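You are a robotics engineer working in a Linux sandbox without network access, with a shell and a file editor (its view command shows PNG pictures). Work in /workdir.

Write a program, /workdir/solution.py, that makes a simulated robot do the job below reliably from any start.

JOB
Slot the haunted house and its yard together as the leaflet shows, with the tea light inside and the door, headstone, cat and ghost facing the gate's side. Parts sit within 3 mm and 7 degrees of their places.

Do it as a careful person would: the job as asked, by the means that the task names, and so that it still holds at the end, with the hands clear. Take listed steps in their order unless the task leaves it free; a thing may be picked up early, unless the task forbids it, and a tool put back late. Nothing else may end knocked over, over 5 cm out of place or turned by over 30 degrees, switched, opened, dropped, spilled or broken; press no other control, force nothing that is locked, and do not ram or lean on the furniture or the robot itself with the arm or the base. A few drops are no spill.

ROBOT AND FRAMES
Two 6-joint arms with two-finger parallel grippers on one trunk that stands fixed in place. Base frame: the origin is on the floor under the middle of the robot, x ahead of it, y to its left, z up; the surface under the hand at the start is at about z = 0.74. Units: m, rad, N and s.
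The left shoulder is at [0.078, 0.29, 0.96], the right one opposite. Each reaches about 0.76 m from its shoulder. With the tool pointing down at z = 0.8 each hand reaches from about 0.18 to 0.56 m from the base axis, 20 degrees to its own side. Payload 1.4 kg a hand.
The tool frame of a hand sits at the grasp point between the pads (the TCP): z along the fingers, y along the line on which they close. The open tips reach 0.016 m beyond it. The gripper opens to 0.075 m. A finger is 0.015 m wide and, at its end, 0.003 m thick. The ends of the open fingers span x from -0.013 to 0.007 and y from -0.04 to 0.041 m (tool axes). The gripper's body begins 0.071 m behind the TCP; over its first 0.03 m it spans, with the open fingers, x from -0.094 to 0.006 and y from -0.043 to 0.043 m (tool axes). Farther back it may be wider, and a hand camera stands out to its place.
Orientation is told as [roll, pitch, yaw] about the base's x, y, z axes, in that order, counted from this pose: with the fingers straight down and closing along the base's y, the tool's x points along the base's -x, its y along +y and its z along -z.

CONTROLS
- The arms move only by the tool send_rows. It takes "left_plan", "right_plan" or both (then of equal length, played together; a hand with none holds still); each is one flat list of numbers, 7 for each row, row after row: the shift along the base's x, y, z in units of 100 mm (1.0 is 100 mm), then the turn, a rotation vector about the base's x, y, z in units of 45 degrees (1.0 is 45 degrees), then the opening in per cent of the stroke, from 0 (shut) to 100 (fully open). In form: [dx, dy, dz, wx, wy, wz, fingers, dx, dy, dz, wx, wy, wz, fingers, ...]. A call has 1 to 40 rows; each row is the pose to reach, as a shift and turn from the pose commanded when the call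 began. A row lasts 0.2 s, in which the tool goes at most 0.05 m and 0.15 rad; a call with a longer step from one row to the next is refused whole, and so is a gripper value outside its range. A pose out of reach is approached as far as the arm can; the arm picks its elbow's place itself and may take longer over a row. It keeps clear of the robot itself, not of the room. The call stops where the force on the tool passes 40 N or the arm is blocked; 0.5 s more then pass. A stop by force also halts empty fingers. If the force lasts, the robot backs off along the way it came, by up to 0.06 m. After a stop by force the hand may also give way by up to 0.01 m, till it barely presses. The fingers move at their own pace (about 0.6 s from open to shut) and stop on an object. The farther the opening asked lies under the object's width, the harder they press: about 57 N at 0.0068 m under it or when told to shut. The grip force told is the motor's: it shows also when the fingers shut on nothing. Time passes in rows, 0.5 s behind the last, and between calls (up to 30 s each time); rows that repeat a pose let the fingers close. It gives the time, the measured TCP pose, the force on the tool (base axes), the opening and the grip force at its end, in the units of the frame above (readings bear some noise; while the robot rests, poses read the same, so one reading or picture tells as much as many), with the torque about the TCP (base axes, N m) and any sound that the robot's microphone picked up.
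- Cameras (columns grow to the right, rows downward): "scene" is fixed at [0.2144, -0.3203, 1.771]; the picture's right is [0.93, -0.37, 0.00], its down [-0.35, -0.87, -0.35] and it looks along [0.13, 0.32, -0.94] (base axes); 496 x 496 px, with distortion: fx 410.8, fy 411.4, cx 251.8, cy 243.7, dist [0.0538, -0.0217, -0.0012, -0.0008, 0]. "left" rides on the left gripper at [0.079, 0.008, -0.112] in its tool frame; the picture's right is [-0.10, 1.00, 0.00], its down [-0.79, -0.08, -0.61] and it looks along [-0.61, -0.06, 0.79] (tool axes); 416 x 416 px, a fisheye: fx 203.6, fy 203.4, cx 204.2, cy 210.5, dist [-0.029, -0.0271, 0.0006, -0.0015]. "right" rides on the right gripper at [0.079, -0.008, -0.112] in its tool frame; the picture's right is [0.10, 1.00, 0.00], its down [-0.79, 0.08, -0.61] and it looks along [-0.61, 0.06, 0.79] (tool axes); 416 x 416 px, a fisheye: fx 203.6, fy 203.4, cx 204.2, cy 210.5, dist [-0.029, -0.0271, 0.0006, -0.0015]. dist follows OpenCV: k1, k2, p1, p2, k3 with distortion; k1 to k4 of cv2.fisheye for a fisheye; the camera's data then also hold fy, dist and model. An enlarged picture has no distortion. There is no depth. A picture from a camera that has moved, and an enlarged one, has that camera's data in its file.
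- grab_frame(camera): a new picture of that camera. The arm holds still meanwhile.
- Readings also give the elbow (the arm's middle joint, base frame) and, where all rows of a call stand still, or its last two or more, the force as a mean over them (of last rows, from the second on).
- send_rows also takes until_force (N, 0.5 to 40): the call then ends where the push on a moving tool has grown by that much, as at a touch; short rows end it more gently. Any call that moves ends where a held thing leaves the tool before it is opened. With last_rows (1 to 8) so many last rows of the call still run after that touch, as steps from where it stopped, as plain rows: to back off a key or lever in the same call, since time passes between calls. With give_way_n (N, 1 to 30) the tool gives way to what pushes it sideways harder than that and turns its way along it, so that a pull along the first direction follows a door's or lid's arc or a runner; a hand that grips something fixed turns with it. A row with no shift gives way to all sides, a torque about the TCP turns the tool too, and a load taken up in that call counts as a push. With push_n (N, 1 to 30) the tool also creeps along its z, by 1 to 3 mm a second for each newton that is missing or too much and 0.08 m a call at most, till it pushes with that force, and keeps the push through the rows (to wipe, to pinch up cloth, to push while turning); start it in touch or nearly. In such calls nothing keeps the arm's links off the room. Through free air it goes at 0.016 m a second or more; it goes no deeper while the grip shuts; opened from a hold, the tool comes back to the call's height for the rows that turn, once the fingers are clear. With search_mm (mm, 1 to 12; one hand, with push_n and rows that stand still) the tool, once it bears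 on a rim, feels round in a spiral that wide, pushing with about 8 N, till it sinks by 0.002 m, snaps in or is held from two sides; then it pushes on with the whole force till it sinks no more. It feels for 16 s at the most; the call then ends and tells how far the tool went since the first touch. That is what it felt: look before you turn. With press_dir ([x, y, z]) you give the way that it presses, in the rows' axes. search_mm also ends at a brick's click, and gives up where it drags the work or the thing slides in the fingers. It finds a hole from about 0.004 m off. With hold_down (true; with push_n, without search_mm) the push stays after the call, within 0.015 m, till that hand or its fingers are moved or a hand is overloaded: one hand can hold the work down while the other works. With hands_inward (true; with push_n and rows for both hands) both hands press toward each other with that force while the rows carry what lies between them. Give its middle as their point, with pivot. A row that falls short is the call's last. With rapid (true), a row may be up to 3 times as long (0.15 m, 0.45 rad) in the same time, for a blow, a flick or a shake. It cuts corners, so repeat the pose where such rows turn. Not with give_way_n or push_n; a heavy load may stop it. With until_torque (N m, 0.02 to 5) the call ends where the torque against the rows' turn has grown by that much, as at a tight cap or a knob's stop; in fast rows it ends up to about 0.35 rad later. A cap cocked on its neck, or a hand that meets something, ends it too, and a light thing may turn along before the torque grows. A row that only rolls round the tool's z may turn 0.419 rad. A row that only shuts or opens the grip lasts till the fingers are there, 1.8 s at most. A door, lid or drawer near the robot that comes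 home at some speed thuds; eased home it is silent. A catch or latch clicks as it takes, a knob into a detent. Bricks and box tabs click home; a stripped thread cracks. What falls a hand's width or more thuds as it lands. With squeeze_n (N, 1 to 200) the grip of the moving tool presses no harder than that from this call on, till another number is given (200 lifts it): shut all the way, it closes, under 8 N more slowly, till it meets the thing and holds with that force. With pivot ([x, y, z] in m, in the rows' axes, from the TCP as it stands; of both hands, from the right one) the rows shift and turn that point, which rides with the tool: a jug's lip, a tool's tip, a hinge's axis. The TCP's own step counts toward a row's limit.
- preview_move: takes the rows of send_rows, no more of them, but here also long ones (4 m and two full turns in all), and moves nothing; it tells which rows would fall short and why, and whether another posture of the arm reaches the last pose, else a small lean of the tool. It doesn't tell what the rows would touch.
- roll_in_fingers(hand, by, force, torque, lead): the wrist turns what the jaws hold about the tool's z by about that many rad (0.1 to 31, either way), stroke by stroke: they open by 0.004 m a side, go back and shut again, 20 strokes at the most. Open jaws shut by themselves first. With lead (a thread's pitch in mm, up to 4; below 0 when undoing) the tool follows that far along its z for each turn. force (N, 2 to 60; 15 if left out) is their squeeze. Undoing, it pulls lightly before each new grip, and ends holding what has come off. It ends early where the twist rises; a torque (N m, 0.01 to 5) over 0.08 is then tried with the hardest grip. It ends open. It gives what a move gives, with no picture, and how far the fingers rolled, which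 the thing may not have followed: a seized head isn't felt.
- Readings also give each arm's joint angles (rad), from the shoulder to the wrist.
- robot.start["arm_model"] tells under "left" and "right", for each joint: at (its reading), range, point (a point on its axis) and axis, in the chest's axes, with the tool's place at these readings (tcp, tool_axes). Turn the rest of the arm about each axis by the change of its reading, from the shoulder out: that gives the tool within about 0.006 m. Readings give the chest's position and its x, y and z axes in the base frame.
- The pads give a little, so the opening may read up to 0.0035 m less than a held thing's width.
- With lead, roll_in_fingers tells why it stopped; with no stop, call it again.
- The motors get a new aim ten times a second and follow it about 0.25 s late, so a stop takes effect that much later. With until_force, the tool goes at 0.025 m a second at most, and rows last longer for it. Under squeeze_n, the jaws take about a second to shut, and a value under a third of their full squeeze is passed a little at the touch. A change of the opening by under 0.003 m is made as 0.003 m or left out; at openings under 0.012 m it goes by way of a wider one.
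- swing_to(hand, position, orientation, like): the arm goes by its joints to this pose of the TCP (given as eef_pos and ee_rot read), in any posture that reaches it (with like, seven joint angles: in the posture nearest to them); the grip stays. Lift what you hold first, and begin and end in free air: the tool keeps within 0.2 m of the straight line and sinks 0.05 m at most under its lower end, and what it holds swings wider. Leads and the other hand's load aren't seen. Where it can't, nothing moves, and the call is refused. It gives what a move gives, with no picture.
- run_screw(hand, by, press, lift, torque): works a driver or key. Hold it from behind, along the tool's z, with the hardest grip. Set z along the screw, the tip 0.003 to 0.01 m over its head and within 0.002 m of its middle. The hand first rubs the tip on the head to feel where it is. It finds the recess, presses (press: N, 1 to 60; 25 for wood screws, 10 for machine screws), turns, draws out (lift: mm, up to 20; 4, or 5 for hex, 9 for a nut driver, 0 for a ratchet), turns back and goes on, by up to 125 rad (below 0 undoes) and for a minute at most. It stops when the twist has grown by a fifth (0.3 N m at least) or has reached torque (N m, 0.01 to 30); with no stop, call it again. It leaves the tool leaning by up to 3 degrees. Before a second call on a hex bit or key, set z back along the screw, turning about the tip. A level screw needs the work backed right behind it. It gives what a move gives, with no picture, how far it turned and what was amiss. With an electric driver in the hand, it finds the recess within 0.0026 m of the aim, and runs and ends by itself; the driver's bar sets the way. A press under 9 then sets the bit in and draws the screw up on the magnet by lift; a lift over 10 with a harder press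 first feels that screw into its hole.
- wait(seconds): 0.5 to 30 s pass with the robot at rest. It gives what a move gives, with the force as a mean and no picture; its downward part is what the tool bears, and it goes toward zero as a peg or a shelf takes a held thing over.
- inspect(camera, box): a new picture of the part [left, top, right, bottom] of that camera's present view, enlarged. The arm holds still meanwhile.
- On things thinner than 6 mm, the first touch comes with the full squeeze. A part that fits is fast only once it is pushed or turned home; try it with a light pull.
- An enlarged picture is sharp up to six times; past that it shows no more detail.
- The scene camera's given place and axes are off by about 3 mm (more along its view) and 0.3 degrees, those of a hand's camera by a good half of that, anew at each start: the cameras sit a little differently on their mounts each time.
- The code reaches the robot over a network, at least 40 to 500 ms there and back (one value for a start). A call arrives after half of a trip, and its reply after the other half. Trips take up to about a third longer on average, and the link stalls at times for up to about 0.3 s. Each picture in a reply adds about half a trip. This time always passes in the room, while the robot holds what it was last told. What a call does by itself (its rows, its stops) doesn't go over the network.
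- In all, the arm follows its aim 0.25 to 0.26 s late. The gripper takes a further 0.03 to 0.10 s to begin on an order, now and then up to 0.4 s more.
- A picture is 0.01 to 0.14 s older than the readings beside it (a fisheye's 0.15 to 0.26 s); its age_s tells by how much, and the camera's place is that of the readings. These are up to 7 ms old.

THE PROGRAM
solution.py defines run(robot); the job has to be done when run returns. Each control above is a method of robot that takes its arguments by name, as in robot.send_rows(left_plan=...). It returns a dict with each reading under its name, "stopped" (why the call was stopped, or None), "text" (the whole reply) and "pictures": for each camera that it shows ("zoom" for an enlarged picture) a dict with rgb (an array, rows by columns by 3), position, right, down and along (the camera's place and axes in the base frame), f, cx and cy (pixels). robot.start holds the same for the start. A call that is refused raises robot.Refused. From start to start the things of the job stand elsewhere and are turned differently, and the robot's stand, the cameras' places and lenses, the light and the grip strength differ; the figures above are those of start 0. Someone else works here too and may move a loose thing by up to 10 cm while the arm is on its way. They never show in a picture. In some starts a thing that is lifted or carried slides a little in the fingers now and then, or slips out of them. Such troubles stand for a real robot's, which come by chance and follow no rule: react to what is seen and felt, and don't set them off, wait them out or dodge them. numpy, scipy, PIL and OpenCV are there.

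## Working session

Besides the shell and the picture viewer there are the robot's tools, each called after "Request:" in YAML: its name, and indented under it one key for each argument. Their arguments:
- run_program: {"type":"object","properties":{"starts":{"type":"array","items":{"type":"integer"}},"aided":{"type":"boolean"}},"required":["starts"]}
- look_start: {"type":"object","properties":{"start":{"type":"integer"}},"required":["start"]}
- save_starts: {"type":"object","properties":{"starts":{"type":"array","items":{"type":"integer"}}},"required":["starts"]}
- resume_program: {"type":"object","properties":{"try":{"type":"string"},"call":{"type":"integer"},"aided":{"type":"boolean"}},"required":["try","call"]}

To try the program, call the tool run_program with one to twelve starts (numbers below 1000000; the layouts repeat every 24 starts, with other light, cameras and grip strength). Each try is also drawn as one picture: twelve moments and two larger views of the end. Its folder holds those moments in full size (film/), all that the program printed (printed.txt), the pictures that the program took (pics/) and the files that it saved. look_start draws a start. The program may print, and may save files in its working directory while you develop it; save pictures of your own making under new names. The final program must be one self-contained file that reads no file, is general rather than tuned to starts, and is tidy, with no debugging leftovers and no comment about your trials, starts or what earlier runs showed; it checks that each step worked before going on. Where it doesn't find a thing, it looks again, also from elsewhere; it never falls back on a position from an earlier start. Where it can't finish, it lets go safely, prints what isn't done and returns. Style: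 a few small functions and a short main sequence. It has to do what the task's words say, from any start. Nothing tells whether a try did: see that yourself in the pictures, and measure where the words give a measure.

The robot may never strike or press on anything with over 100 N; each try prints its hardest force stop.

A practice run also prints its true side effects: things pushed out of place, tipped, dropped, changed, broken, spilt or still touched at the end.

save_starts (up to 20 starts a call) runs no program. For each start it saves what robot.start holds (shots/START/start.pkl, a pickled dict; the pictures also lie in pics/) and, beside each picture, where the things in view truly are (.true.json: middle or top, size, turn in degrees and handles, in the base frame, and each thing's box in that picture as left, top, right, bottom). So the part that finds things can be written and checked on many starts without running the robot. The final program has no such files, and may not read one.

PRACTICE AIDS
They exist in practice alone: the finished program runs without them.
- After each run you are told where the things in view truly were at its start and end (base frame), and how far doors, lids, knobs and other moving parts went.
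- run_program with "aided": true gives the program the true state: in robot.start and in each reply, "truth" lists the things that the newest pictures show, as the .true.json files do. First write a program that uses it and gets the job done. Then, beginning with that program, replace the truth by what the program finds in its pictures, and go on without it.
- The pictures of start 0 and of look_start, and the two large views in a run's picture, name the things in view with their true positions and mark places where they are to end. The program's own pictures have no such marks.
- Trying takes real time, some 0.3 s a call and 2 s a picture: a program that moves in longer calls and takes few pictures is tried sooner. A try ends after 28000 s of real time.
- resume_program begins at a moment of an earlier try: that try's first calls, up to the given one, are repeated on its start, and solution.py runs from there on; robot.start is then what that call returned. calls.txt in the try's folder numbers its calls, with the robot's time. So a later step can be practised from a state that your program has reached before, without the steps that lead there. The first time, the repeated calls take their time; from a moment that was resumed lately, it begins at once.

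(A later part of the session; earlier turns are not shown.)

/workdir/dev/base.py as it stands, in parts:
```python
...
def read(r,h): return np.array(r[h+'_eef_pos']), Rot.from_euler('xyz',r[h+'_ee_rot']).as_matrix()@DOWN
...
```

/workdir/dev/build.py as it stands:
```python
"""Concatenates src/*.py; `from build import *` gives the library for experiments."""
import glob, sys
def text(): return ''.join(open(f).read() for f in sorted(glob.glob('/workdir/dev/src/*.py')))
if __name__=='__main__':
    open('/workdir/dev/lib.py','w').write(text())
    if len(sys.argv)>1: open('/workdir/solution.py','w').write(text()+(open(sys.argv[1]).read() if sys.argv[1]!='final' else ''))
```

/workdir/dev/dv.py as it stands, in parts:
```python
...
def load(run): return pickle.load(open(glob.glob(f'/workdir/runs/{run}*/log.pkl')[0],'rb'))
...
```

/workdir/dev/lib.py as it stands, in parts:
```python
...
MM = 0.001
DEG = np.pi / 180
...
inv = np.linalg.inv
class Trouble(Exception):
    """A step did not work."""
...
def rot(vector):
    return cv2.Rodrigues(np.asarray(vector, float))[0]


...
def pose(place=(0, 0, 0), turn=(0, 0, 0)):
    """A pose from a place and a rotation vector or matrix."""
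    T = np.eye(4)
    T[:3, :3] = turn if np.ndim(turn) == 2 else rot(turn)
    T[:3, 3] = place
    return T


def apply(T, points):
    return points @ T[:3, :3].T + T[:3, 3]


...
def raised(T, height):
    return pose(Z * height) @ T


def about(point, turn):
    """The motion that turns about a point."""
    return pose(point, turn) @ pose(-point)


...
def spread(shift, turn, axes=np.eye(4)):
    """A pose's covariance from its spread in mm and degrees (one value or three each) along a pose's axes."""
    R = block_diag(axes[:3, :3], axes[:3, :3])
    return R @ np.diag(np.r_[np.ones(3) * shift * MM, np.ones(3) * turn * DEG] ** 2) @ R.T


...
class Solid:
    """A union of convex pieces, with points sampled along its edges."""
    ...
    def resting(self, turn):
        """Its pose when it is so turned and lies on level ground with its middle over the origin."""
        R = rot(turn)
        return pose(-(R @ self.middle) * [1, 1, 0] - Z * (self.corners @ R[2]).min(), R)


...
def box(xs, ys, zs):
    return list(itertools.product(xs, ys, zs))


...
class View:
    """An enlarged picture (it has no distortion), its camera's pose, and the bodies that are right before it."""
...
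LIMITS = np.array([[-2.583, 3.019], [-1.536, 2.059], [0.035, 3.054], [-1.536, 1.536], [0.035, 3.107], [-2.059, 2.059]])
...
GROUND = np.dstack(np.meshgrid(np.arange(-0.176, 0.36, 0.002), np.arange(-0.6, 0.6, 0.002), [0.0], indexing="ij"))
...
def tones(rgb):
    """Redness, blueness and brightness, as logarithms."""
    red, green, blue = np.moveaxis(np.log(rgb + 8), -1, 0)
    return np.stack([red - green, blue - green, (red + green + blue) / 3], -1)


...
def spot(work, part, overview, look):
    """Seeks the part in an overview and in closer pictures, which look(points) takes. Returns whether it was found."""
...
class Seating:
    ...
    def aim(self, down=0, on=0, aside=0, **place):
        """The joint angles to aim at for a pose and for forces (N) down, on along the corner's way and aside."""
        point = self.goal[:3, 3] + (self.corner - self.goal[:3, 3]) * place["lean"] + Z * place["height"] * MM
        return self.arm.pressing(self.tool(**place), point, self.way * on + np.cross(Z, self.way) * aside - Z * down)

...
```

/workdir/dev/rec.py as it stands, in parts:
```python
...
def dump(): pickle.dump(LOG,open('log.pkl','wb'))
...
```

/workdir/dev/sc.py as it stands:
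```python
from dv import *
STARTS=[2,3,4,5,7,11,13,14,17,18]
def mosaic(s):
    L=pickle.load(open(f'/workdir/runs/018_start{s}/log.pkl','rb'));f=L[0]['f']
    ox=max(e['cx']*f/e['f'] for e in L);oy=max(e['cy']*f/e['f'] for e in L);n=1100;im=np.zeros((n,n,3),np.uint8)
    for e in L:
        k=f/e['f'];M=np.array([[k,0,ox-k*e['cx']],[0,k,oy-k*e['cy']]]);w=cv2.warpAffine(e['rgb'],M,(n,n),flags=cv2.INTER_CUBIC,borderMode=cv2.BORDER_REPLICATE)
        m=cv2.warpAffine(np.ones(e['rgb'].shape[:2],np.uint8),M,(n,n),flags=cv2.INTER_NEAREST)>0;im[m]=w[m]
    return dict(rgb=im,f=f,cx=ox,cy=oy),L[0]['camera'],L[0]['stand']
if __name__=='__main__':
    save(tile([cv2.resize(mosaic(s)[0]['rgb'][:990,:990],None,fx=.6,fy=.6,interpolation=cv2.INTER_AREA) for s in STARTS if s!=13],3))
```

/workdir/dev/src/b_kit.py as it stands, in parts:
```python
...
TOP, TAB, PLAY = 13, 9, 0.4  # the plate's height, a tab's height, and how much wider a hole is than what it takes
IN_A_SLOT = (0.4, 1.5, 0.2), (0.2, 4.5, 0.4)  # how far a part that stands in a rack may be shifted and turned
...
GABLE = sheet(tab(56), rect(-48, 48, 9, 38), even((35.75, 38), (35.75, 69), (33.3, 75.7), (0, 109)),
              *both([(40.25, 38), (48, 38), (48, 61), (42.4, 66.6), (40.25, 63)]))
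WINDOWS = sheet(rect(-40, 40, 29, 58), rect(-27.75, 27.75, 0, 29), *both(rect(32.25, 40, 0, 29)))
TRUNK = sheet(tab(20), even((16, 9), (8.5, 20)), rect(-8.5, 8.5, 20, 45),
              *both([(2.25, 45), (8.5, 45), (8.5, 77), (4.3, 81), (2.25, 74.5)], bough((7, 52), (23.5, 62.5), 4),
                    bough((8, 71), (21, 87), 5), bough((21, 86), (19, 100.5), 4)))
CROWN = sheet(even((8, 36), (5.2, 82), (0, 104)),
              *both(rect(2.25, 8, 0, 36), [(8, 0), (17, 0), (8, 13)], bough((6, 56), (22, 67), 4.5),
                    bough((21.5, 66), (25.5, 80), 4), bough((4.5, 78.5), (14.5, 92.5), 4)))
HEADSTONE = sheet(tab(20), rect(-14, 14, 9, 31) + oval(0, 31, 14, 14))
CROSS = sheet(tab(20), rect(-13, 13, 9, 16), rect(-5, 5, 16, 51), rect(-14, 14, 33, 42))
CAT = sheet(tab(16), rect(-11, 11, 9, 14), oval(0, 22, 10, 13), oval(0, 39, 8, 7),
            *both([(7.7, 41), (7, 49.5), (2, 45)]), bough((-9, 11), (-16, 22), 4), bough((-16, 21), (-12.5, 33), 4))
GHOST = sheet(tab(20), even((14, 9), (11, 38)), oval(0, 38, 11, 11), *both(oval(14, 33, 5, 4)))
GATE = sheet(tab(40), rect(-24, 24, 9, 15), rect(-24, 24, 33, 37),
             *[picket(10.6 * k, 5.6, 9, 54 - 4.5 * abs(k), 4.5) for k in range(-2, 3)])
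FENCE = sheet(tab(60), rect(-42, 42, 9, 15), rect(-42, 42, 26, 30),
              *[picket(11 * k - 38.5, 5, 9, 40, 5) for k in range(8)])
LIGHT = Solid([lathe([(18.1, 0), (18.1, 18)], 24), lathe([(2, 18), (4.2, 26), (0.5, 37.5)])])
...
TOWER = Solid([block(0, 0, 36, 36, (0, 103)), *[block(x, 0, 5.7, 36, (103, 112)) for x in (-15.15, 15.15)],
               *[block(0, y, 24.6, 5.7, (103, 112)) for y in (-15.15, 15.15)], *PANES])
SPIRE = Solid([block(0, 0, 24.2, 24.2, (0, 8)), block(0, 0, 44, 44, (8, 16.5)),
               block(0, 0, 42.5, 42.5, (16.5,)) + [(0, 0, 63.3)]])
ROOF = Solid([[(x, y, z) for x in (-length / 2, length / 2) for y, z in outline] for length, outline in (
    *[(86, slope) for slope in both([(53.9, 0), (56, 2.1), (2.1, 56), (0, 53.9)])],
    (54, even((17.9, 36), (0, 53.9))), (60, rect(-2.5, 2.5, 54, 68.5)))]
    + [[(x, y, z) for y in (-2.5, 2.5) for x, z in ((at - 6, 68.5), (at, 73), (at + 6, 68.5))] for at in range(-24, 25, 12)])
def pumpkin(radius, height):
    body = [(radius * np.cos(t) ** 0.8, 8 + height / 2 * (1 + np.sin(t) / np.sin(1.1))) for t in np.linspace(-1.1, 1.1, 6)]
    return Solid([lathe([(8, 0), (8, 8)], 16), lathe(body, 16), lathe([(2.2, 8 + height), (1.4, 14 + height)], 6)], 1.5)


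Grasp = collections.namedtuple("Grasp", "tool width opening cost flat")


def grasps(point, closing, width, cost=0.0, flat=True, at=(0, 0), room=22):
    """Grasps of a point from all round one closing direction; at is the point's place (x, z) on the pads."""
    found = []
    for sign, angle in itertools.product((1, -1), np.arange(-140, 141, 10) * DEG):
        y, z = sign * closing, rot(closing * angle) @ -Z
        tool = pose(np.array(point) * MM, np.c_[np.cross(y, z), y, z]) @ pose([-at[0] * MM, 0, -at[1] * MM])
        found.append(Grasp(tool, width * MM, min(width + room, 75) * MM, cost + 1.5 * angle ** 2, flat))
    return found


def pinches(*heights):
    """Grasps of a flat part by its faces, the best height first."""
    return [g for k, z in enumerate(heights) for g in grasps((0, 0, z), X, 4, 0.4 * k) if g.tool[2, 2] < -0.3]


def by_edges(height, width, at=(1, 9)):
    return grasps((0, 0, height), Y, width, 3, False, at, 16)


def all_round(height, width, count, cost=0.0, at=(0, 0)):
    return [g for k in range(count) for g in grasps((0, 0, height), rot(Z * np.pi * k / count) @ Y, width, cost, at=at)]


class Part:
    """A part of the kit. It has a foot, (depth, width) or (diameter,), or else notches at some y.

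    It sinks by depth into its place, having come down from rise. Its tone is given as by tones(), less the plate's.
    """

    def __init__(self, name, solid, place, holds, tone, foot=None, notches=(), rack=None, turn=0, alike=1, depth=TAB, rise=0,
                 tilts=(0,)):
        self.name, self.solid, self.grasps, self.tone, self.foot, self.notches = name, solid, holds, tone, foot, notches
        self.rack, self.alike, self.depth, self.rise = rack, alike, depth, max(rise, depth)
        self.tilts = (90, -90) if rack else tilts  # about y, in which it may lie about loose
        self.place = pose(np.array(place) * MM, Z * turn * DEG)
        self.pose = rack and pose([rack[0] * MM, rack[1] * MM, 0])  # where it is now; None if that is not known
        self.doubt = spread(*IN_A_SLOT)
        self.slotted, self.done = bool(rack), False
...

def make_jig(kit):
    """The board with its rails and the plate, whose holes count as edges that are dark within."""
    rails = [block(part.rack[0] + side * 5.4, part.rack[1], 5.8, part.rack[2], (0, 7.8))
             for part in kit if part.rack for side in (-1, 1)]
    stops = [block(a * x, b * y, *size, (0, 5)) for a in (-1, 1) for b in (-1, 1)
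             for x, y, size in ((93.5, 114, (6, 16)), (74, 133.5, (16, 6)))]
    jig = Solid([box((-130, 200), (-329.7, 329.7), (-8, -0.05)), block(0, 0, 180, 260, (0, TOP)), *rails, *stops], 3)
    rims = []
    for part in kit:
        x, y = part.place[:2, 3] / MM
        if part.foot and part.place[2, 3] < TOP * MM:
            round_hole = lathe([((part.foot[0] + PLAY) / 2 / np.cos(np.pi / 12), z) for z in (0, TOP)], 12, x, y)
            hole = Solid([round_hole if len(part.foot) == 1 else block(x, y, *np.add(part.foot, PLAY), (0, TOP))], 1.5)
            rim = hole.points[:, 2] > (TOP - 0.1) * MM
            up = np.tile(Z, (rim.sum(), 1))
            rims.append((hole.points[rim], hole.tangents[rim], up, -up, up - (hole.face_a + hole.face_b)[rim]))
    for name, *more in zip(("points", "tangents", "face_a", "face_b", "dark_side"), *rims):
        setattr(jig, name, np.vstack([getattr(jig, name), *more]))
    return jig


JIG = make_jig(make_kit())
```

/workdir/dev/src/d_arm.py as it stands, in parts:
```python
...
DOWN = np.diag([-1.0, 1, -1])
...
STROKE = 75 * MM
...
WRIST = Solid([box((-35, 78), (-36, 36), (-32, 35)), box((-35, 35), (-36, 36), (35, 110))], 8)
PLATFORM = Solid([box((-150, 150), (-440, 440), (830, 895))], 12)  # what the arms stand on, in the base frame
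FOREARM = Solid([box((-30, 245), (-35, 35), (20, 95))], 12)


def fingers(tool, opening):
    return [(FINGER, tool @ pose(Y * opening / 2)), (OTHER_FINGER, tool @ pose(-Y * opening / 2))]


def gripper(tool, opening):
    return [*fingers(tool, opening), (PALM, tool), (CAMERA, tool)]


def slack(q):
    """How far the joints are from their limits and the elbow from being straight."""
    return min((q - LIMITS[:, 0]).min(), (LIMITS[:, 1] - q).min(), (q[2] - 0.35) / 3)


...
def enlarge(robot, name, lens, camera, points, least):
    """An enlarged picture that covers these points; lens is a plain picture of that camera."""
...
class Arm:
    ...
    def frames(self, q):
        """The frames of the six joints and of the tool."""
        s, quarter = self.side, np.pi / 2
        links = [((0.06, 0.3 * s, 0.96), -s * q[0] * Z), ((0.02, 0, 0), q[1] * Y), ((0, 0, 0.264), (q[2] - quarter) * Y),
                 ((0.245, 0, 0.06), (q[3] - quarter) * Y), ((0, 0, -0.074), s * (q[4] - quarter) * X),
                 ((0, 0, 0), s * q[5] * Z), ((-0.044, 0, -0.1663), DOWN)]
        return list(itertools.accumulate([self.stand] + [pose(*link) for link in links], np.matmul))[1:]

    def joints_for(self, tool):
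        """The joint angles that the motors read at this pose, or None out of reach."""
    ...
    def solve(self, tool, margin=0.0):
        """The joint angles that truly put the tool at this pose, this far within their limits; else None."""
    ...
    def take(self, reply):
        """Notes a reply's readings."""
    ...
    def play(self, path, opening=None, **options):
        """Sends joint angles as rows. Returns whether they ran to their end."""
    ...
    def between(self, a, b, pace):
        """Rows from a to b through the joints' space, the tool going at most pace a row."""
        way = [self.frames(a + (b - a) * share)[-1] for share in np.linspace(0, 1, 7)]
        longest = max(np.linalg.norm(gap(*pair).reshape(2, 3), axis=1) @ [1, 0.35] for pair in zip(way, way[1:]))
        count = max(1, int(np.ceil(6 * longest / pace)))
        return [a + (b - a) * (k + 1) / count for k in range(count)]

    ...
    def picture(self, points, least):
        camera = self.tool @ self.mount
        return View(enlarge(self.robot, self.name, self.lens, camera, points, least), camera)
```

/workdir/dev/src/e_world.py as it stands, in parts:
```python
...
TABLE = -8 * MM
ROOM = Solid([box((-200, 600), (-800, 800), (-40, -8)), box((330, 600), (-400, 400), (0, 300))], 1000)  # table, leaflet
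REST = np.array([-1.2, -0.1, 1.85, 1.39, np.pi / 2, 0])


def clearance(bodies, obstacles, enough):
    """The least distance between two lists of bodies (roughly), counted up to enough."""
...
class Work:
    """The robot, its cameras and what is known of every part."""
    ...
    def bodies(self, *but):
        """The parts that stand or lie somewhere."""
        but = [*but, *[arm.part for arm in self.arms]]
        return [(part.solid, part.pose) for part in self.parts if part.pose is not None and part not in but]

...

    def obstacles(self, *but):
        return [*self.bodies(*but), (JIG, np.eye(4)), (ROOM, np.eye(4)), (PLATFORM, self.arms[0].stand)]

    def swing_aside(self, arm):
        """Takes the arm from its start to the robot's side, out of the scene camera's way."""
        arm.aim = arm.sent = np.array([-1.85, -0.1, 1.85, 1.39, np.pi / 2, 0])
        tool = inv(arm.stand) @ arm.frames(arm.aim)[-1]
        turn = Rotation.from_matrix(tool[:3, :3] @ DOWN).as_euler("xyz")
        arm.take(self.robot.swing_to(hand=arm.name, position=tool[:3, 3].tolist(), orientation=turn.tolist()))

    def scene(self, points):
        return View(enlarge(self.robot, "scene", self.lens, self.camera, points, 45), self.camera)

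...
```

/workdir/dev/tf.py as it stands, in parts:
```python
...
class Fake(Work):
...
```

```bash
cd /workdir/dev; python3 - <<'E'
import re
def sub(f,a,b,cnt=1):
    s=open(f).read();assert a in s,(f,a);open(f,'w').write(s.replace(a,b,cnt))
# ---- arm
sub('src/d_arm.py','''PLATFORM = Solid([box((-150, 150), (-440, 440), (830, 895))], 12)  # what the arms stand on, in the base frame
''','''PLATFORM = Solid([box((-150, 150), (-440, 440), (830, 895))], 12)  # what the arms stand on, in the base frame
WALLS = Solid([box((-500, 900), (585 * side, 900 * side), (0, 1500)) for side in (-1, 1)], 1000)
REST = np.array([-1.2, -0.35, 2.0, 1.49, np.pi / 2, 0])
''')
sub('src/d_arm.py','''        return View(enlarge(self.robot, self.name, self.lens, camera, points, least), camera)
''','''        screens = [(*body, 2.5 * MM) for body in gripper(self.tool, self.width)[:3]]
        return View(enlarge(self.robot, self.name, self.lens, camera, points, least), camera, screens)

    def parked(self):
        return self.aim[0] < REST[0] + 0.01
''')
sub('src/e_world.py','''ROOM = Solid([box((-200, 600), (-800, 800), (-40, -8)), box((330, 600), (-400, 400), (0, 300))], 1000)  # table, leaflet
REST = np.array([-1.2, -0.1, 1.85, 1.39, np.pi / 2, 0])
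''','''LEAFLET = [(x, y, z) for y in (-300, 300) for x, z in ((325, -8), (600, -8), (600, 300), (480, 300))]
ROOM = Solid([box((-200, 600), (-800, 800), (-40, -8)), LEAFLET], 1000)
''')
sub('src/e_world.py','''        return [*self.bodies(*but), (JIG, np.eye(4)), (ROOM, np.eye(4)), (PLATFORM, self.arms[0].stand)]

    def swing_aside(self, arm):
        """Takes the arm from its start to the robot's side, out of the scene camera's way."""
        arm.aim = arm.sent = np.array([-1.85, -0.1, 1.85, 1.39, np.pi / 2, 0])
        tool = inv(arm.stand) @ arm.frames(arm.aim)[-1]
        turn = Rotation.from_matrix(tool[:3, :3] @ DOWN).as_euler("xyz")
        arm.take(self.robot.swing_to(hand=arm.name, position=tool[:3, 3].tolist(), orientation=turn.tolist()))
''','''        stand = self.arms[0].stand
        return [*self.bodies(*but), (JIG, np.eye(4)), (ROOM, np.eye(4)), (PLATFORM, stand), (WALLS, stand)]

    def swing_aside(self, arm):
        """Folds the arm and turns it to the robot's side, out of the scene camera's way."""
        folded, aside = np.r_[arm.aim[0], REST[1:]], np.r_[-1.85, REST[1:]]
        if not arm.play(arm.between(arm.aim, folded, 0.04) + arm.between(folded, aside, 0.04)):
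            raise Trouble("the arm was stopped on its way")
''')
# ---- kit
s=open('src/b_kit.py').read()
a=s.index('Grasp = collections');b=s.index('def make_jig')
s=s[:a]+'''Grasp = collections.namedtuple("Grasp", "tool width opening cost flat")


def grasps(point, closing, width, cost=0.0, flat=True, at=(0, 0), room=22, signs=(1, -1)):
    """Grasps of a point from all round one closing direction; at is the point's place (x, z) on the pads."""
    found = []
    for sign, angle in itertools.product(signs, np.arange(-140, 141, 10) * DEG):
        y, z = sign * closing, rot(closing * angle) @ -Z
        tool = pose(np.array(point) * MM, np.c_[np.cross(y, z), y, z]) @ pose([-at[0] * MM, 0, -at[1] * MM])
        found.append(Grasp(tool, width * MM, min(width + room, 75) * MM, cost + 1.5 * angle ** 2, flat))
    return found


def pinches(*heights):
    """Grasps of a flat part by its faces, the best height first."""
    return [g for k, z in enumerate(heights) for g in grasps((0, 0, z), X, 4, 0.4 * k) if g.tool[2, 2] < -0.3]


def by_edges(height, width, at=(1, 9)):
    return grasps((0, 0, height), Y, width, 3, False, at, 16)


def across(height, width, cost=0.0, at=(0, 0), closing=Y):
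    """Grasps of a part that looks the same when turned half round."""
    return grasps((0, 0, height), closing, width, cost, at=at, signs=(1,))


class Part:
    """A part of the kit. It has a foot, (depth, width) or (diameter,), at the height sole, or else notches at some y.

    It sinks by depth into its place, having come down from rise. Its tone is given as by tones(), less the plate's.
    """

    def __init__(self, name, solid, place, holds, tone, foot=None, sole=0, notches=(), rack=None, turn=0, alike=1,
                 depth=TAB, rise=0, tilts=(0,)):
        self.name, self.solid, self.tone, self.foot, self.sole, self.notches = name, solid, tone, foot, sole, notches
        self.grasps = sorted(holds, key=lambda grasp: grasp.cost)
        self.rack, self.alike, self.depth, self.rise = rack, alike, depth, max(rise, depth)
        self.tilts = (90, -90) if rack else tilts  # about y, in which it may lie about loose
        self.place = pose(np.array(place) * MM, Z * turn * DEG)
        self.pose = rack and pose([rack[0] * MM, rack[1] * MM, 0])  # where it is now; None if that is not known
        self.doubt = spread(*IN_A_SLOT)
        self.slotted, self.done = bool(rack), False

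    def turns(self, T):
        """The poses in which it looks the same as in this one."""
        return [T @ pose(turn=Z * 2 * np.pi * k / self.alike) for k in range(self.alike)]


def make_kit():
    """The parts in the leaflet's order."""
    low = TOP - TAB
    purple, grey, brown, black = (0.35, 0.85, -0.5), (0.15, 0.44, -0.1), (0.42, 0.05, -0.55), (0.15, 0.45, -1.1)
    white, orange, yellow = (0.11, 0.41, 0.7), (0.77, -0.3, -0.05), (0.26, -0.45, 0.2)
    gable, fence = pinches(85, 98) + by_edges(73, 71, (2, 11)), pinches(34, 40)
    wall = dict(holds=pinches(50, 58, 64), tone=purple, notches=(-30, 30), turn=90, alike=2, depth=29, rise=62)
    return [
        Part("tea light", LIGHT, (38, 10, low), across(14, 36, at=(0, 13)), white, (36,), alike=12, tilts=(0, 90)),
        Part("stone gable", GABLE, (68, 10, low), gable, grey, (4, 56), rack=(175, 130, 56)),
        Part("door wall", GABLE, (8, 10, low), gable, purple, (4, 56), rack=(175, 268, 56)),
        Part("right window wall", WINDOWS, (38, -28, TOP), rack=(52, 268, 76), **wall),
        Part("left window wall", WINDOWS, (38, 48, TOP), rack=(110, 268, 76), **wall),
        Part("roof", ROOF, (38, 10, low + 109 - 54), across(64, 5, at=(0, 11)) + across(63, 60, 1, (0, 11), X),
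             (0.19, 0.6, -0.4), (54, 0), sole=36, alike=2, depth=18),
        Part("tower", TOWER, (45, -84, low), across(92, 36) + across(70, 36, 0.5) + across(104, 36, 0.5, (0, 8)), grey, (36, 36),
             alike=4, tilts=(0, 90)),
        Part("spire", SPIRE, (45, -84, low + 112 - 8), across(13, 44, at=(0, 11)), orange, (24.2, 24.2), alike=4, depth=8,
             tilts=(0, 40, 115)),
        Part("trunk", TRUNK, (42, 100, low), pinches(52, 66) + by_edges(87, 47), brown, (4, 20), rack=(160, 20, 20), alike=2),
        Part("tree top", CROWN, (42, 100, TOP), pinches(88, 94, 99) + by_edges(79, 55) + by_edges(92, 33), brown,
             notches=(0,), rack=(160, -65, 28), turn=90, alike=2, depth=36, rise=72),
        Part("ghost", GHOST, (-30, -106, low), pinches(38, 46) + by_edges(33, 38), white, (4, 20), rack=(90, 178, 20)),
        Part("cat", CAT, (-38, 16, low), pinches(38, 46) + by_edges(40, 16), black, (4, 16), rack=(30, 178, 16)),
        Part("cross", CROSS, (-38, 58, low), pinches(40, 48) + by_edges(38, 28), white, (4, 20), rack=(-30, 178, 20)),
        Part("headstone", HEADSTONE, (-32, 102, low), pinches(36, 44) + by_edges(28, 28), grey, (4, 20), rack=(-90, 178, 20)),
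        Part("orange pumpkin", pumpkin(15, 21), (-36, -28, TOP - 8), across(19, 29, at=(0, 9)), orange, (16,),
             alike=12, depth=8, tilts=(0, 70, 95)),
        Part("yellow pumpkin", pumpkin(12.6, 17.5), (-38, -66, TOP - 8), across(17, 24, at=(0, 10)), yellow, (16,),
             alike=12, depth=8, tilts=(0, 70, 95)),
        Part("gate", GATE, (-78, 10, low), pinches(40, 48) + by_edges(32, 48), orange, (4, 40), rack=(-105, 268, 40)),
        Part("right fence", FENCE, (-78, -62, low), fence, black, (4, 60), rack=(-58, 268, 60)),
        Part("left fence", FENCE, (-78, 82, low), fence, black, (4, 60), rack=(-10, 268, 60)),
    ]


'''+s[b:]
open('src/b_kit.py','w').write(s)
E
cat > src/g_plan.py <<'E'


# ---------------------------------------------------------------- planning

Move = collections.namedtuple("Move", "cost arm grasp start goal")
NO_MOVE = Move(np.inf, None, None, None, None)


def backed(tool, distance):
    return tool @ pose(-Z * distance)


def approach_length(solid, grasp):
    """How far the open hand has to draw back to be clear of the part."""
    for distance in np.arange(0.03, 0.1, 0.01):
        if clearance(fingers(backed(grasp.tool, distance), 0), [(solid, np.eye(4))], 0.02) > 0.011:
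            break
    return distance


def release_opening(grasp):
    return min(grasp.width + 0.009, STROKE)


class Stop:
    """Poses, any one of which will do, at which a part is taken up or set down; it has to be lifted by rise there."""

    def __init__(self, work, part, poses, rise, taking):
        self.part, self.poses, self.rise, self.taking = part, poses, rise, taking
        self.obstacles, self.known = work.obstacles(part), {}

    def near_enough(self, arm, grasp):
        tools = [(T, T @ grasp.tool) for T in self.poses]
        joints = [(T, arm.joints_for(backed(tool, 0.01))) for T, tool in tools if tool[2, 2] < -0.25]
        return [T for T, q in joints if q is not None and slack(q) > -0.05]

    def rate(self, arm, grasp, T):
        """What it costs to hold the part so, to come or go, and to lift it; infinite if that is impossible."""
        tool, opening = T @ grasp.tool, grasp.opening if self.taking else release_opening(grasp)
        room, least_slack = clearance(gripper(grasp.tool, opening)[2:], [(self.part.solid, np.eye(4))], 0.012), 1
        for on_the_way in (tool, backed(tool, 0.05), raised(tool, self.rise)):
            q = arm.solve(on_the_way, 0.03)
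            room = 0 if q is None else clearance(arm.bodies(q, opening), self.obstacles, room)
            if room < 1.5 * MM:
                return np.inf
            least_slack = min(least_slack, slack(q))
        return (0.012 / room - 1) * 0.8 + max(0, 0.25 - least_slack) * 8

    def best(self, arm, grasp):
        """The least cost of a grasp here, and the pose that has it."""
        key = arm.name, id(grasp)
        if key not in self.known:
            self.known[key] = (np.inf, None)
            for T in sorted(self.near_enough(arm, grasp), key=lambda T: abs(arm.joints_for(backed(T @ grasp.tool, 0.01))[5])):
                if self.known[key][0] > 0:
                    self.known[key] = min(self.known[key], (self.rate(arm, grasp, T), T), key=lambda rated: rated[0])
        return self.known[key]


def best_move(work, first, second, failed=(), limit=np.inf):
    """The best way to carry a part from one stop to the other that costs less than limit."""
    best = NO_MOVE
    for grasp, arm in itertools.product(first.part.grasps, work.arms):
        cost = grasp.cost + 0.2 * arm.parked()
        cost += 2 * sum(move.arm is arm and abs(move.grasp.tool - grasp.tool).max() < 0.25 for move in failed)
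        for stop in sorted((first, second), key=lambda stop: -len(stop.known)):
            cost += stop.best(arm, grasp)[0] if cost < limit else 0
        if cost < limit:
            best, limit = Move(cost, arm, grasp, first.best(arm, grasp)[1], second.best(arm, grasp)[1]), cost
    return best
E
cat > tp.py <<'E'
from dv import *
class R: pass
def world(dx,dy,done=0):
    r=R();r.start=pickle.load(open('/workdir/shots/0/start.pkl','rb'));w=Work(r)
    for a in w.arms: a.stand=inv(pose([.34+dx,-.065+dy,.748]));a.aim=REST
    for p in w.parts[:done]: p.pose=p.place;p.done=True
    return w
LAY=[(0,0),(0,-.05),(.15,.1),(.1,0),(.05,.1),(.1,.05),(0,.05),(.05,.05),(.1,.1),(0,.1)]
def desc(m):
    if m.arm is None: return '-------------'
    return f"{m.cost:4.1f}{m.arm.name[0]}{'F' if m.grasp.flat else 'E'}{np.degrees(np.arccos(-m.grasp.tool[2,2])):3.0f} {apply(m.grasp.tool,np.zeros(3))[2]*1000:3.0f}"
if __name__=='__main__':
    for k in range(19):
        o=''
        t0=time.time()
        for L in LAY+[(.15,.05),(.15,0)]:
            w=world(*L,k);p=w.parts[k]
            if p.pose is None: break
            leans=[p.pose@pose(turn=Y*a*DEG) for a in (0,)]
            a=Stop(w,p,[U for T in leans for U in p.turns(T)],.025,True);b=Stop(w,p,p.turns(p.place),(p.rise+14)*MM,False)
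            o+='|'+desc(best_move(w,a,b))
        if o: print(f'{p.name[:9]:9}',o,f'{time.time()-t0:.0f}s',flush=True)
    a=world(0,0).arms[1];print(apply(inv(a.stand),a.frames(REST)[-1][:3,3]))
E
python3 build.py; timeout 500 python3 tp.py
```

```text
stone gab | 1.1lF 30  85| 1.7lF 30  85| 4.3lE 50  82| 4.2lE 40  83| 2.3lF 30  85| 3.9lE 40  83| 0.7lF 20  85| 2.6lF 30  85| 3.9lE 40  83| 0.4lF 20  85| 4.3lE 50  82| 4.8lE 50  82 2s
door wall | 0.4lF 10  85| 0.5lF 20  85| 4.0lE 40  83| 3.8lE 30  84| 3.4lE 20  84| 3.6lE 30  84| 0.2lF 10  85| 3.4lE 20  84| 3.6lE 30  84| 0.2lF  0  85| 4.0lE 40  83| 4.2lE 40  83 2s
right win | 2.6lF 30  64| 3.1rF 30  64| 4.0lF 30  64|-------------| 2.1lF 20  64| 3.2lF 30  64| 2.1lF 20  64| 2.6lF 30  64| 2.6lF 30  64| 2.1lF 20  64|-------------|------------- 10s
left wind | 2.1lF 20  64| 2.3lF 20  64|-------------| 3.2lF 30  64| 2.1lF 20  64| 3.0lF 20  64| 2.1lF 20  64| 2.1lF 20  64| 2.8lF 20  64| 2.1lF 20  64|-------------|------------- 8s
trunk     | 1.1lF 40  52| 1.0rF 10  52|-------------|-------------| 1.0lF 20  52|-------------| 0.8lF 30  52| 1.7lF 50  52| 3.9lF 60  66| 0.6lF 20  52|-------------|------------- 4s
tree top  | 2.4rF 20  94| 2.0rF 10  94|-------------|-------------| 3.5rF 60  88| 5.8rF 70  88| 2.7rF 40  94| 3.3rF 50  94| 5.1rF 70  88| 2.9lF 40  94|-------------|------------- 8s
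ghost     | 3.0lF 30  38| 2.2rF 20  38| 4.8lF 30  38| 3.5lF 40  38| 3.0lF 30  38| 3.1lF 30  38| 3.0lF 30  38| 3.0lF 30  38| 3.0lF 30  38| 3.0lF 30  38| 4.8lF 40  38| 5.0lF 50  38 5s
cat       | 2.7lF 40  46| 2.7lF 40  46| 2.7lF 40  46| 2.7lF 40  46| 2.7lF 40  46| 2.7lF 40  46| 2.7lF 40  46| 2.7lF 40  46| 2.7lF 40  46| 2.7lF 40  46| 2.7lF 40  46| 2.7lF 40  46 5s
cross     | 1.2rF 10  48| 0.7rF  0  40| 1.2lF 20  48| 1.4lF 30  48| 1.4lF 30  48| 1.4lF 30  48| 1.4lF 30  48| 1.4lF 30  48| 1.4lF 30  48| 1.4lF 30  48| 1.4lF 30  48| 1.4lF 30  48 6s
headstone | 0.6lF 20  36| 0.4rF  0  36| 0.6lF 20  36| 0.6lF 20  36| 0.6lF 20  36| 0.6lF 20  36| 0.6lF 20  36| 0.6lF 20  36| 0.6lF 20  36| 0.6lF 20  36| 0.6lF 20  36| 0.6lF 20  36 4s
gate      | 0.2lF  0  40| 0.2lF 10  40| 0.2lF  0  40| 0.2lF 10  40| 0.2lF  0  40| 0.2lF  0  40| 0.2lF  0  40| 0.2lF  0  40| 0.2lF  0  40| 0.2lF  0  40| 0.2lF 10  40| 0.4lF 20  40 2s
right fen | 0.6lF 10  40| 0.8rF 20  40| 0.7lF 10  40| 1.0lF 30  40| 0.6lF  0  40| 0.8lF 20  40| 0.6lF  0  40| 0.6lF 10  40| 0.6lF 10  40| 0.6lF  0  40| 1.0lF 20  40| 1.3lF 30  40 4s
left fenc | 0.6lF  0  40| 0.6lF  0  40| 0.6lF  0  40| 0.6lF  0  40| 0.6lF  0  40| 0.6lF  0  40| 0.6lF  0  40| 0.6lF  0  40| 0.6lF  0  40| 0.6lF  0  40| 0.6lF  0  40| 0.6lF 10  40 3s
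[ 0.109 -0.426  1.008]
```

```bash
cd /workdir/dev; cat > t.py <<'E'
from tp import *
def why(w,st,arm,g,T):
    tool=T@g.tool;op=g.opening if st.taking else release_opening(g)
    if tool[2,2]>-.25: return 'up'
    best=(1,'')
    for nm,t in (('at',tool),('back',backed(tool,.05)),('up',raised(tool,st.rise))):
        q=arm.solve(t,.03)
        if q is None:
            q=arm.joints_for(t)
            return nm+(':far' if q is None else ':lim%d'%np.argmin(np.minimum(q-LIMITS[:,0],LIMITS[:,1]-q)*[1,1,.3,1,1,1]))
        names=[p.name for p in w.parts if p.pose is not None and p is not st.part]+['jig','room','plat','wall']
        for bn,b in zip(['f1','f2','palm','cam','wrist','fore'],arm.bodies(q,op)):
            for on,o in zip(names,st.obstacles):
                c=clearance([b],[o],.012)
                if c<best[0]: best=(c,f'{bn}/{on[:6]}')
    return f'{best[0]*1000:.0f}'+(best[1] if best[0]<.0119 else '')
import sys
for L,k in eval(sys.argv[1]):
    w=world(*L,k);p=w.parts[k];print('==',L,p.name)
    a=Stop(w,p,[p.pose],.025,True);b=Stop(w,p,p.turns(p.place),(p.rise+14)*MM,False)
    for arm in w.arms:
        for g in p.grasps:
            s=why(w,a,arm,g,p.pose)
            if s[0] in '-0123456789':
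                gs=[why(w,b,arm,g,T) for T in b.poses]
                if abs(g.tool[2,3]*1000-eval(sys.argv[2]))<5 or not g.flat: print(arm.name[0],'F' if g.flat else 'E%.0f'%(g.width*1000),np.round(g.tool[:3,2],1),s,gs)
E
timeout 500 python3 t.py "[((.1,0),3)]" 64;timeout 500 python3 t.py "[((.1,0),8),((.15,.1),8)]" 66; timeout 500 python3 t.py "[((.1,0),9),((.15,.1),9)]" 94
```

```text
== (0.1, 0) right window wall
l F [ 0.  0. -1.] 12 ['at:far', 'at:far']
l F [ 0.  0. -1.] 12 ['at:far', 'at:far']
l F [ 0.  -0.2 -1. ] 12 ['at:far', 'at:far']
l F [ 0.   0.2 -1. ] 12 ['at:far', 'at:lim5']
l F [ 0.  -0.2 -1. ] 12 ['at:lim5', 'at:far']
l F [ 0.   0.2 -1. ] 12 ['at:far', 'at:far']
l F [ 0.  -0.3 -0.9] 12 ['at:far', 'at:far']
l F [ 0.   0.3 -0.9] 12 ['at:far', 'at:lim5']
l F [ 0.  -0.3 -0.9] 12 ['at:lim5', 'at:far']
l F [ 0.   0.3 -0.9] 12 ['at:far', 'at:far']
l F [ 0.  -0.5 -0.9] 12 ['up:far', 'at:far']
l F [ 0.  -0.5 -0.9] 12 ['at:lim5', 'at:far']
l F [ 0.   0.5 -0.9] 12 ['at:far', 'up:far']
l F [ 0.  -0.6 -0.8] 12 ['1f1/door w', 'at:far']
l F [ 0.  -0.6 -0.8] 12 ['at:lim5', 'at:far']
l F [ 0.  -0.8 -0.6] 12 ['-2f1/door w', 'at:far']
l F [ 0.  -0.8 -0.6] 12 ['at:lim5', 'at:far']
l F [ 0.  -0.9 -0.5] 12 ['-4f1/door w', 'at:far']
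l F [ 0.  -0.9 -0.5] 12 ['at:lim5', 'at:far']
l F [ 0.  -0.9 -0.3] 1f1/room ['at:lim5', 'at:far']
r F [ 0.   0.9 -0.5] 0cam/stone  ['at:far', '-4f1/door w']
r F [ 0.   0.9 -0.3] -5cam/jig ['at:far', '-5f1/door w']
== (0.1, 0) trunk
l F [ 0.  -0.9 -0.3] -3cam/jig ['1cam/jig', 'at:far']
l E47 [ 0.8  0.  -0.6] -18cam/door w ['12', 'at:far']
l E47 [ 0.9  0.  -0.5] -19cam/door w ['12', 'at:far']
l E47 [ 0.9  0.  -0.3] -15cam/roof ['12', 'at:far']
r F [ 0.   0.9 -0.5] -19palm/tree t ['at:lim5', 'at:far']
r F [ 0.   0.9 -0.5] -4cam/tree t ['-19cam/roof', 'at:far']
r F [ 0.   0.9 -0.3] -19palm/tree t ['at:lim5', 'at:far']
r F [ 0.   0.9 -0.3] -10cam/tree t ['-24wrist/spire', 'at:far']
r E47 [ 0.6  0.  -0.8] -15cam/roof ['12', 'at:far']
r E47 [ 0.8  0.  -0.6] -18cam/door w ['12', 'at:far']
r E47 [ 0.9  0.  -0.5] -19cam/door w ['12', 'at:far']
r E47 [ 0.9  0.  -0.3] -15cam/roof ['12', 'at:far']
== (0.15, 0.1) trunk
l E47 [ 0.8  0.  -0.6] -18cam/door w ['12', 'at:far']
l E47 [ 0.9  0.  -0.5] -19cam/door w ['12', 'at:far']
l E47 [ 0.9  0.  -0.3] -15cam/roof ['12', 'at:far']
r E47 [ 0.9  0.  -0.5] -19cam/door w ['12', 'at:far']
r E47 [ 0.9  0.  -0.3] -15cam/roof ['12', 'at:far']
== (0.1, 0) tree top
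l E55 [ 0.9  0.  -0.3] -20cam/tower ['at:far', '12']
l E33 [ 0.9  0.  -0.3] -20cam/tower ['at:far', '12']
r E55 [ 0.5  0.  -0.9] -13cam/spire ['12', 'at:far']
r E33 [ 0.5  0.  -0.9] -9cam/spire ['up:far', 'at:far']
r E55 [ 0.6  0.  -0.8] -19cam/spire ['-11cam/spire', 'at:far']
r E33 [ 0.6  0.  -0.8] -14cam/spire ['-2cam/spire', 'at:far']
r E55 [ 0.8  0.  -0.6] -20cam/spire ['-19cam/spire', 'at:far']
r E33 [ 0.8  0.  -0.6] -19cam/spire ['-20cam/spire', 'at:far']
r E55 [ 0.9  0.  -0.5] -20cam/spire ['-17cam/tower', 'at:far']
r E33 [ 0.9  0.  -0.5] -19cam/spire ['-19cam/spire', 'at:far']
r E55 [ 0.9  0.  -0.3] -20cam/tower ['-18cam/roof', 'at:far']
r E33 [ 0.9  0.  -0.3] -20cam/tower ['-17cam/spire', 'at:far']
== (0.15, 0.1) tree top
l E55 [ 0.9  0.  -0.5] -20cam/spire ['at:far', '12']
l E33 [ 0.9  0.  -0.5] -19cam/spire ['at:far', '12']
l E55 [ 0.9  0.  -0.3] -20cam/tower ['at:far', '12']
l E33 [ 0.9  0.  -0.3] -20cam/tower ['at:far', '12']
r E55 [ 0.8  0.  -0.6] -20cam/spire ['at:far', 'at:far']
r E33 [ 0.8  0.  -0.6] -19cam/spire ['at:far', 'at:far']
r E55 [ 0.9  0.  -0.5] -20cam/spire ['-17cam/tower', 'at:far']
r E33 [ 0.9  0.  -0.5] -19cam/spire ['up:far', 'at:far']
r E55 [ 0.9  0.  -0.3] -20cam/tower ['-18cam/roof', 'at:far']
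r E33 [ 0.9  0.  -0.3] -20cam/tower ['-17cam/spire', 'at:far']
```

```bash
cd /workdir/dev; python3 - <<'E'
def sub(f,a,b,cnt=1):
    s=open(f).read();assert a in s,(f,a);open(f,'w').write(s.replace(a,b,cnt))
sub('src/b_kit.py','''def grasps(point, closing, width, cost=0.0, flat=True, at=(0, 0), room=22, signs=(1, -1)):''','''def grasps(point, closing, width, cost=0.0, flat=True, at=(0, 0), room=22, signs=(1, -1), step=10):''')
sub('src/b_kit.py','np.arange(-140, 141, 10) * DEG','np.arange(-140, 141, step) * DEG')
sub('src/b_kit.py','''    wall = dict(holds=pinches(50, 58, 64), tone=purple, notches=(-30, 30), turn=90, alike=2, depth=29, rise=62)
''','''    wall = [g for y, z, cost in ((0, 52, 0), (0, 60, 0.4), (0, 66, 0.8), (9, 65, 1.2), (-9, 65, 1.2))
            for g in grasps((0, y, z), X, 4, cost, signs=(1,), step=5) if g.tool[2, 2] < -0.6]
    wall = dict(holds=wall, tone=purple, notches=(-30, 30), turn=90, alike=2, depth=29, rise=62)
''')
sub('src/e_world.py','''    def obstacles(self, *but):
        stand = self.arms[0].stand
        return [*self.bodies(*but), (JIG, np.eye(4)), (ROOM, np.eye(4)), (PLATFORM, stand), (WALLS, stand)]
''','''    def obstacles(self, part=None, at_its_turn=False):
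        """Everything but this part that an arm may hit: now, or once the parts before it are fitted."""
        fitted = self.parts[:self.parts.index(part)] if at_its_turn else []
        stand = self.arms[0].stand
        return [*self.bodies(part, *fitted), *[(other.solid, other.place) for other in fitted],
                (JIG, np.eye(4)), (ROOM, np.eye(4)), (PLATFORM, stand), (WALLS, stand)]
''')
s=open('src/g_plan.py').read()
s=s[:s.index('class Stop')]+'''class Stop:
    """Poses, any one of which will do, at which a part is taken up or set down; it is lifted by rise (mm) there."""

    def __init__(self, part, poses, obstacles, rise, taking):
        self.part, self.poses, self.obstacles, self.rise, self.taking = part, poses, obstacles, rise, taking
        self.known = {}

    def rate(self, arm, grasp, T):
        """What it costs to hold the part so, to come or go, and to lift it; infinite if that is impossible."""
        tool, opening = T @ grasp.tool, grasp.opening if self.taking else release_opening(grasp)
        room, least_slack = clearance(gripper(grasp.tool, opening)[2:], [(self.part.solid, np.eye(4))], 0.012), 1
        for on_the_way in (tool, raised(tool, self.rise * MM), backed(tool, 0.05)):
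            q = arm.solve(on_the_way, 0.03)
            room = 0 if q is None else clearance(arm.bodies(q, opening), self.obstacles, room)
            if room < 1.5 * MM:
                return np.inf
            least_slack = min(least_slack, slack(q))
        return (0.012 / room - 1) * 0.8 + max(0, 0.25 - least_slack) * 8

    def best(self, arm, grasp):
        """The least cost of a grasp here, and the pose that has it."""
        key = arm.name, id(grasp)
        if key not in self.known:
            best, options = (np.inf, None), []
            for T in self.poses:
                q = arm.joints_for(backed(T @ grasp.tool, 0.02)) if T[2] @ grasp.tool[:, 2] < -0.25 else None
                options += [(round(0.15 * abs(q[5]) - 60 * (T[2, 2] > 0.9) * (T[2, 2] - 1), 2), T)] if q is not None and slack(q) > -0.1 else []
            for cost, T in sorted(options, key=lambda option: option[0]):
                if cost < best[0]:
                    best = min(best, (cost + self.rate(arm, grasp, T), T), key=lambda rated: rated[0])
            self.known[key] = best
        return self.known[key]


def source(part, T, slotted, obstacles):
    """Where a part is taken up. In a rack it may be leant toward the robot, for a pinch from afar."""
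    poses = [T, T @ about(Z * 4 * MM, T[0, :3] @ [[0, -6 * DEG, 0], [0, 0, 0], [0, 0, 0]])] if slotted and T[2, 3] < 2 * MM else [T]
    return Stop(part, [U for T in poses for U in part.turns(T)], obstacles, 22, True)


def target(work, part):
    return Stop(part, part.turns(part.place), work.obstacles(part, True), part.rise + 9, False)


def best_move(work, first, second, limit=np.inf):
    """The best way to carry a part from one stop to the other that costs less than limit."""
    best, part = NO_MOVE, first.part
    for grasp, arm in itertools.product(part.grasps, work.arms):
        cost = grasp.cost + 0.2 * arm.parked()
        cost += 2 * sum(move.arm is arm and abs(move.grasp.tool - grasp.tool).max() < 0.25 for move in part.failed)
        for stop in sorted((first, second), key=lambda stop: -len(stop.known)):
            cost += stop.best(arm, grasp)[0] if cost < limit else 0
        if cost < limit:
            best, limit = Move(cost, arm, grasp, first.best(arm, grasp)[1], second.best(arm, grasp)[1]), cost
    return best


def stations(work, part, tilt=0):
    """Poses at which a part may be put down for a while, the freest first: in a slot if it is flat, else on the board."""
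    if part.rack:
        base = np.ptp(part.solid.corners[part.solid.corners[:, 2] < TAB * MM / 2, 1])
        spots = [pose([other.rack[0] * MM, other.rack[1] * MM, 0]) for other in work.parts if other.rack]
        spots += [other.place @ pose(Y * np.sign(other.place[1, 3]) * (other.foot[1] * MM - base - 0.008) / 2)
                  for other in work.parts[-2:] if base < other.foot[1] * MM - 0.008]
        turns = [pose(turn=Z * np.pi * k) for k in range(2 // part.alike)]
    else:
        spots = [pose([x * MM, y * MM, 0]) for x in range(-80, 141, 55) for y in (-185, -235, -285, 200)]
        turns = [pose(turn=Z * heading * DEG) @ part.solid.resting(Y * tilt * DEG)
                 for heading in np.arange(0, 360 if tilt else 360 / part.alike, 30)]
    around = [*work.obstacles(part), *work.obstacles(part, True)]
    around = [body for body in around if body[0] not in (JIG, ROOM)]
    found = [(clearance([(part.solid, spot @ turn)], around, 0.09), spot @ turn) for spot in spots for turn in turns]
    return [T for room, T in sorted(found, key=lambda option: -option[0])
            if room > 0.022 and (part.rack or clearance([(part.solid, raised(T, 3 * MM))], [(JIG, np.eye(4))], 0.01) > 2 * MM)]


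def blocks(work, part, T):
    """Whether the part, put down at T, would be in the way of one that is fitted before it."""
    def possible(other):
        start = source(other, other.pose, other.slotted, work.obstacles(other, True))
        return best_move(work, start, target(work, other), EASY).arm is not None

    earlier = [other for other in work.parts[:work.parts.index(part)] if not other.done and other.pose is not None]
    now, part.pose = part.pose, T
    hindered = [other for other in earlier if not possible(other)]
    part.pose = now
    return any(map(possible, hindered))


def detour(work, part, limit):
    """The first of two moves, by way of a station, that together cost less than limit."""
    here, there = source(part, part.pose, part.slotted, work.obstacles(part)), target(work, part)
    least = best_move(work, here, here).cost / 2
    best = NO_MOVE
    for tilt in (0, 90) if part.pose[2, 2] < 0.7 and not part.rack else (0,):
        for count, T in enumerate(stations(work, part, tilt) if least < limit and best.arm is None else []):
            if best.arm and (count > 12 or best.cost < 2 * least + 1.5):
                break
            first = best_move(work, here, Stop(part, part.turns(T), here.obstacles, 20, False), limit)
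            if first.arm:
                second = best_move(work, source(part, T, bool(part.rack), there.obstacles), there, limit - first.cost)
                if second.arm and not blocks(work, part, T):
                    best = first._replace(cost=first.cost + second.cost)
                    limit = best.cost
    return best


def plan(work, part):
    """The next move for a part: to its place where that will be easy at its turn, else to a station if that is better."""
    direct = best_move(work, source(part, part.pose, part.slotted, work.obstacles(part, True)), target(work, part))
    if direct.cost < EASY:
        return direct
    return min(direct, detour(work, part, direct.cost), key=lambda move: move.cost)
'''
s=s.replace('NO_MOVE = Move(np.inf, None, None, None, None)\n','NO_MOVE = Move(np.inf, None, None, None, None)\nEASY = 6.5  # a move that costs less needs no detour\n')
open('src/g_plan.py','w').write(s)
sub('src/b_kit.py','self.slotted, self.done = bool(rack), False','self.slotted, self.done, self.failed = bool(rack), False, []')
E
cat > tf2.py <<'E'
from tf import *
out={}
for s in STARTS:
    p,cam,S=mosaic(s);w=Fake(p,cam,S);ov=w.scene(GROUND[::289,::599].reshape(-1,3))
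    for part in sorted([p for p in w.parts if p.pose is None],key=lambda p:-p.solid.radius): spot(w,part,ov,w.scene)
    out[s]={p.name:p.pose for p in w.parts if not p.rack}
pickle.dump(out,open('found.pkl','wb'))
for s in out:
    T=out[s]['tower']
    if T is not None: print(s,T[:3,3],T[:3,2],T[:3,0])
    print('  ',{n:np.round(T[:3,3]*1000) for n,T in out[s].items() if T is not None and 'pump' in n})
E
python3 build.py; timeout 500 python3 tf2.py
```

```text
2 [ 0.234 -0.098 -0.008] [-0.002  0.001  1.   ] [0.892 0.451 0.001]
   {'orange pumpkin': array([-141.,   -2.,   -8.]), 'yellow pumpkin': array([ 250., -207.,   -8.])}
3 [ 0.257  0.091 -0.008] [-0.001 -0.001  1.   ] [0.645 0.765 0.002]
   {'orange pumpkin': array([-125.,  -70.,   -1.]), 'yellow pumpkin': array([-150., -216.,   -8.])}
4 [-0.016 -0.379  0.008] [-0.1   -0.995  0.028] [ 0.195 -0.047 -0.98 ]
   {'orange pumpkin': array([ 264., -242.,   -8.]), 'yellow pumpkin': array([-154., -308.,   -8.])}
5 [0.222 0.02  0.008] [0.975 0.222 0.009] [ 0.009 -0.    -1.   ]
   {'orange pumpkin': array([-139.,   50.,   -8.]), 'yellow pumpkin': array([ -83., -209.,   -0.])}
   {}
11 [ 0.236 -0.012  0.008] [0.879 0.477 0.01 ] [ 0.011 -0.001 -1.   ]
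   {'orange pumpkin': array([-128.,  -48.,   -0.]), 'yellow pumpkin': array([-109., -197.,   -0.])}
13 [ 0.202 -0.159 -0.008] [-0.002  0.     1.   ] [-0.053  0.999 -0.   ]
   {'orange pumpkin': array([ -72., -167.,   -0.])}
14 [ 0.279  0.094 -0.008] [-0.004  0.     1.   ] [ 0.978 -0.21   0.004]
   {'orange pumpkin': array([ 110., -176.,    0.]), 'yellow pumpkin': array([ -57., -217.,   -0.])}
17 [ 0.211 -0.139 -0.009] [ 0.965 -0.074  0.252] [ 0.25  -0.041 -0.967]
   {'orange pumpkin': array([-126., -299.,   -0.]), 'yellow pumpkin': array([-141., -234.,   -9.])}
18 [ 0.232 -0.015  0.005] [0.947 0.321 0.019] [ 0.019  0.004 -1.   ]
   {}
```

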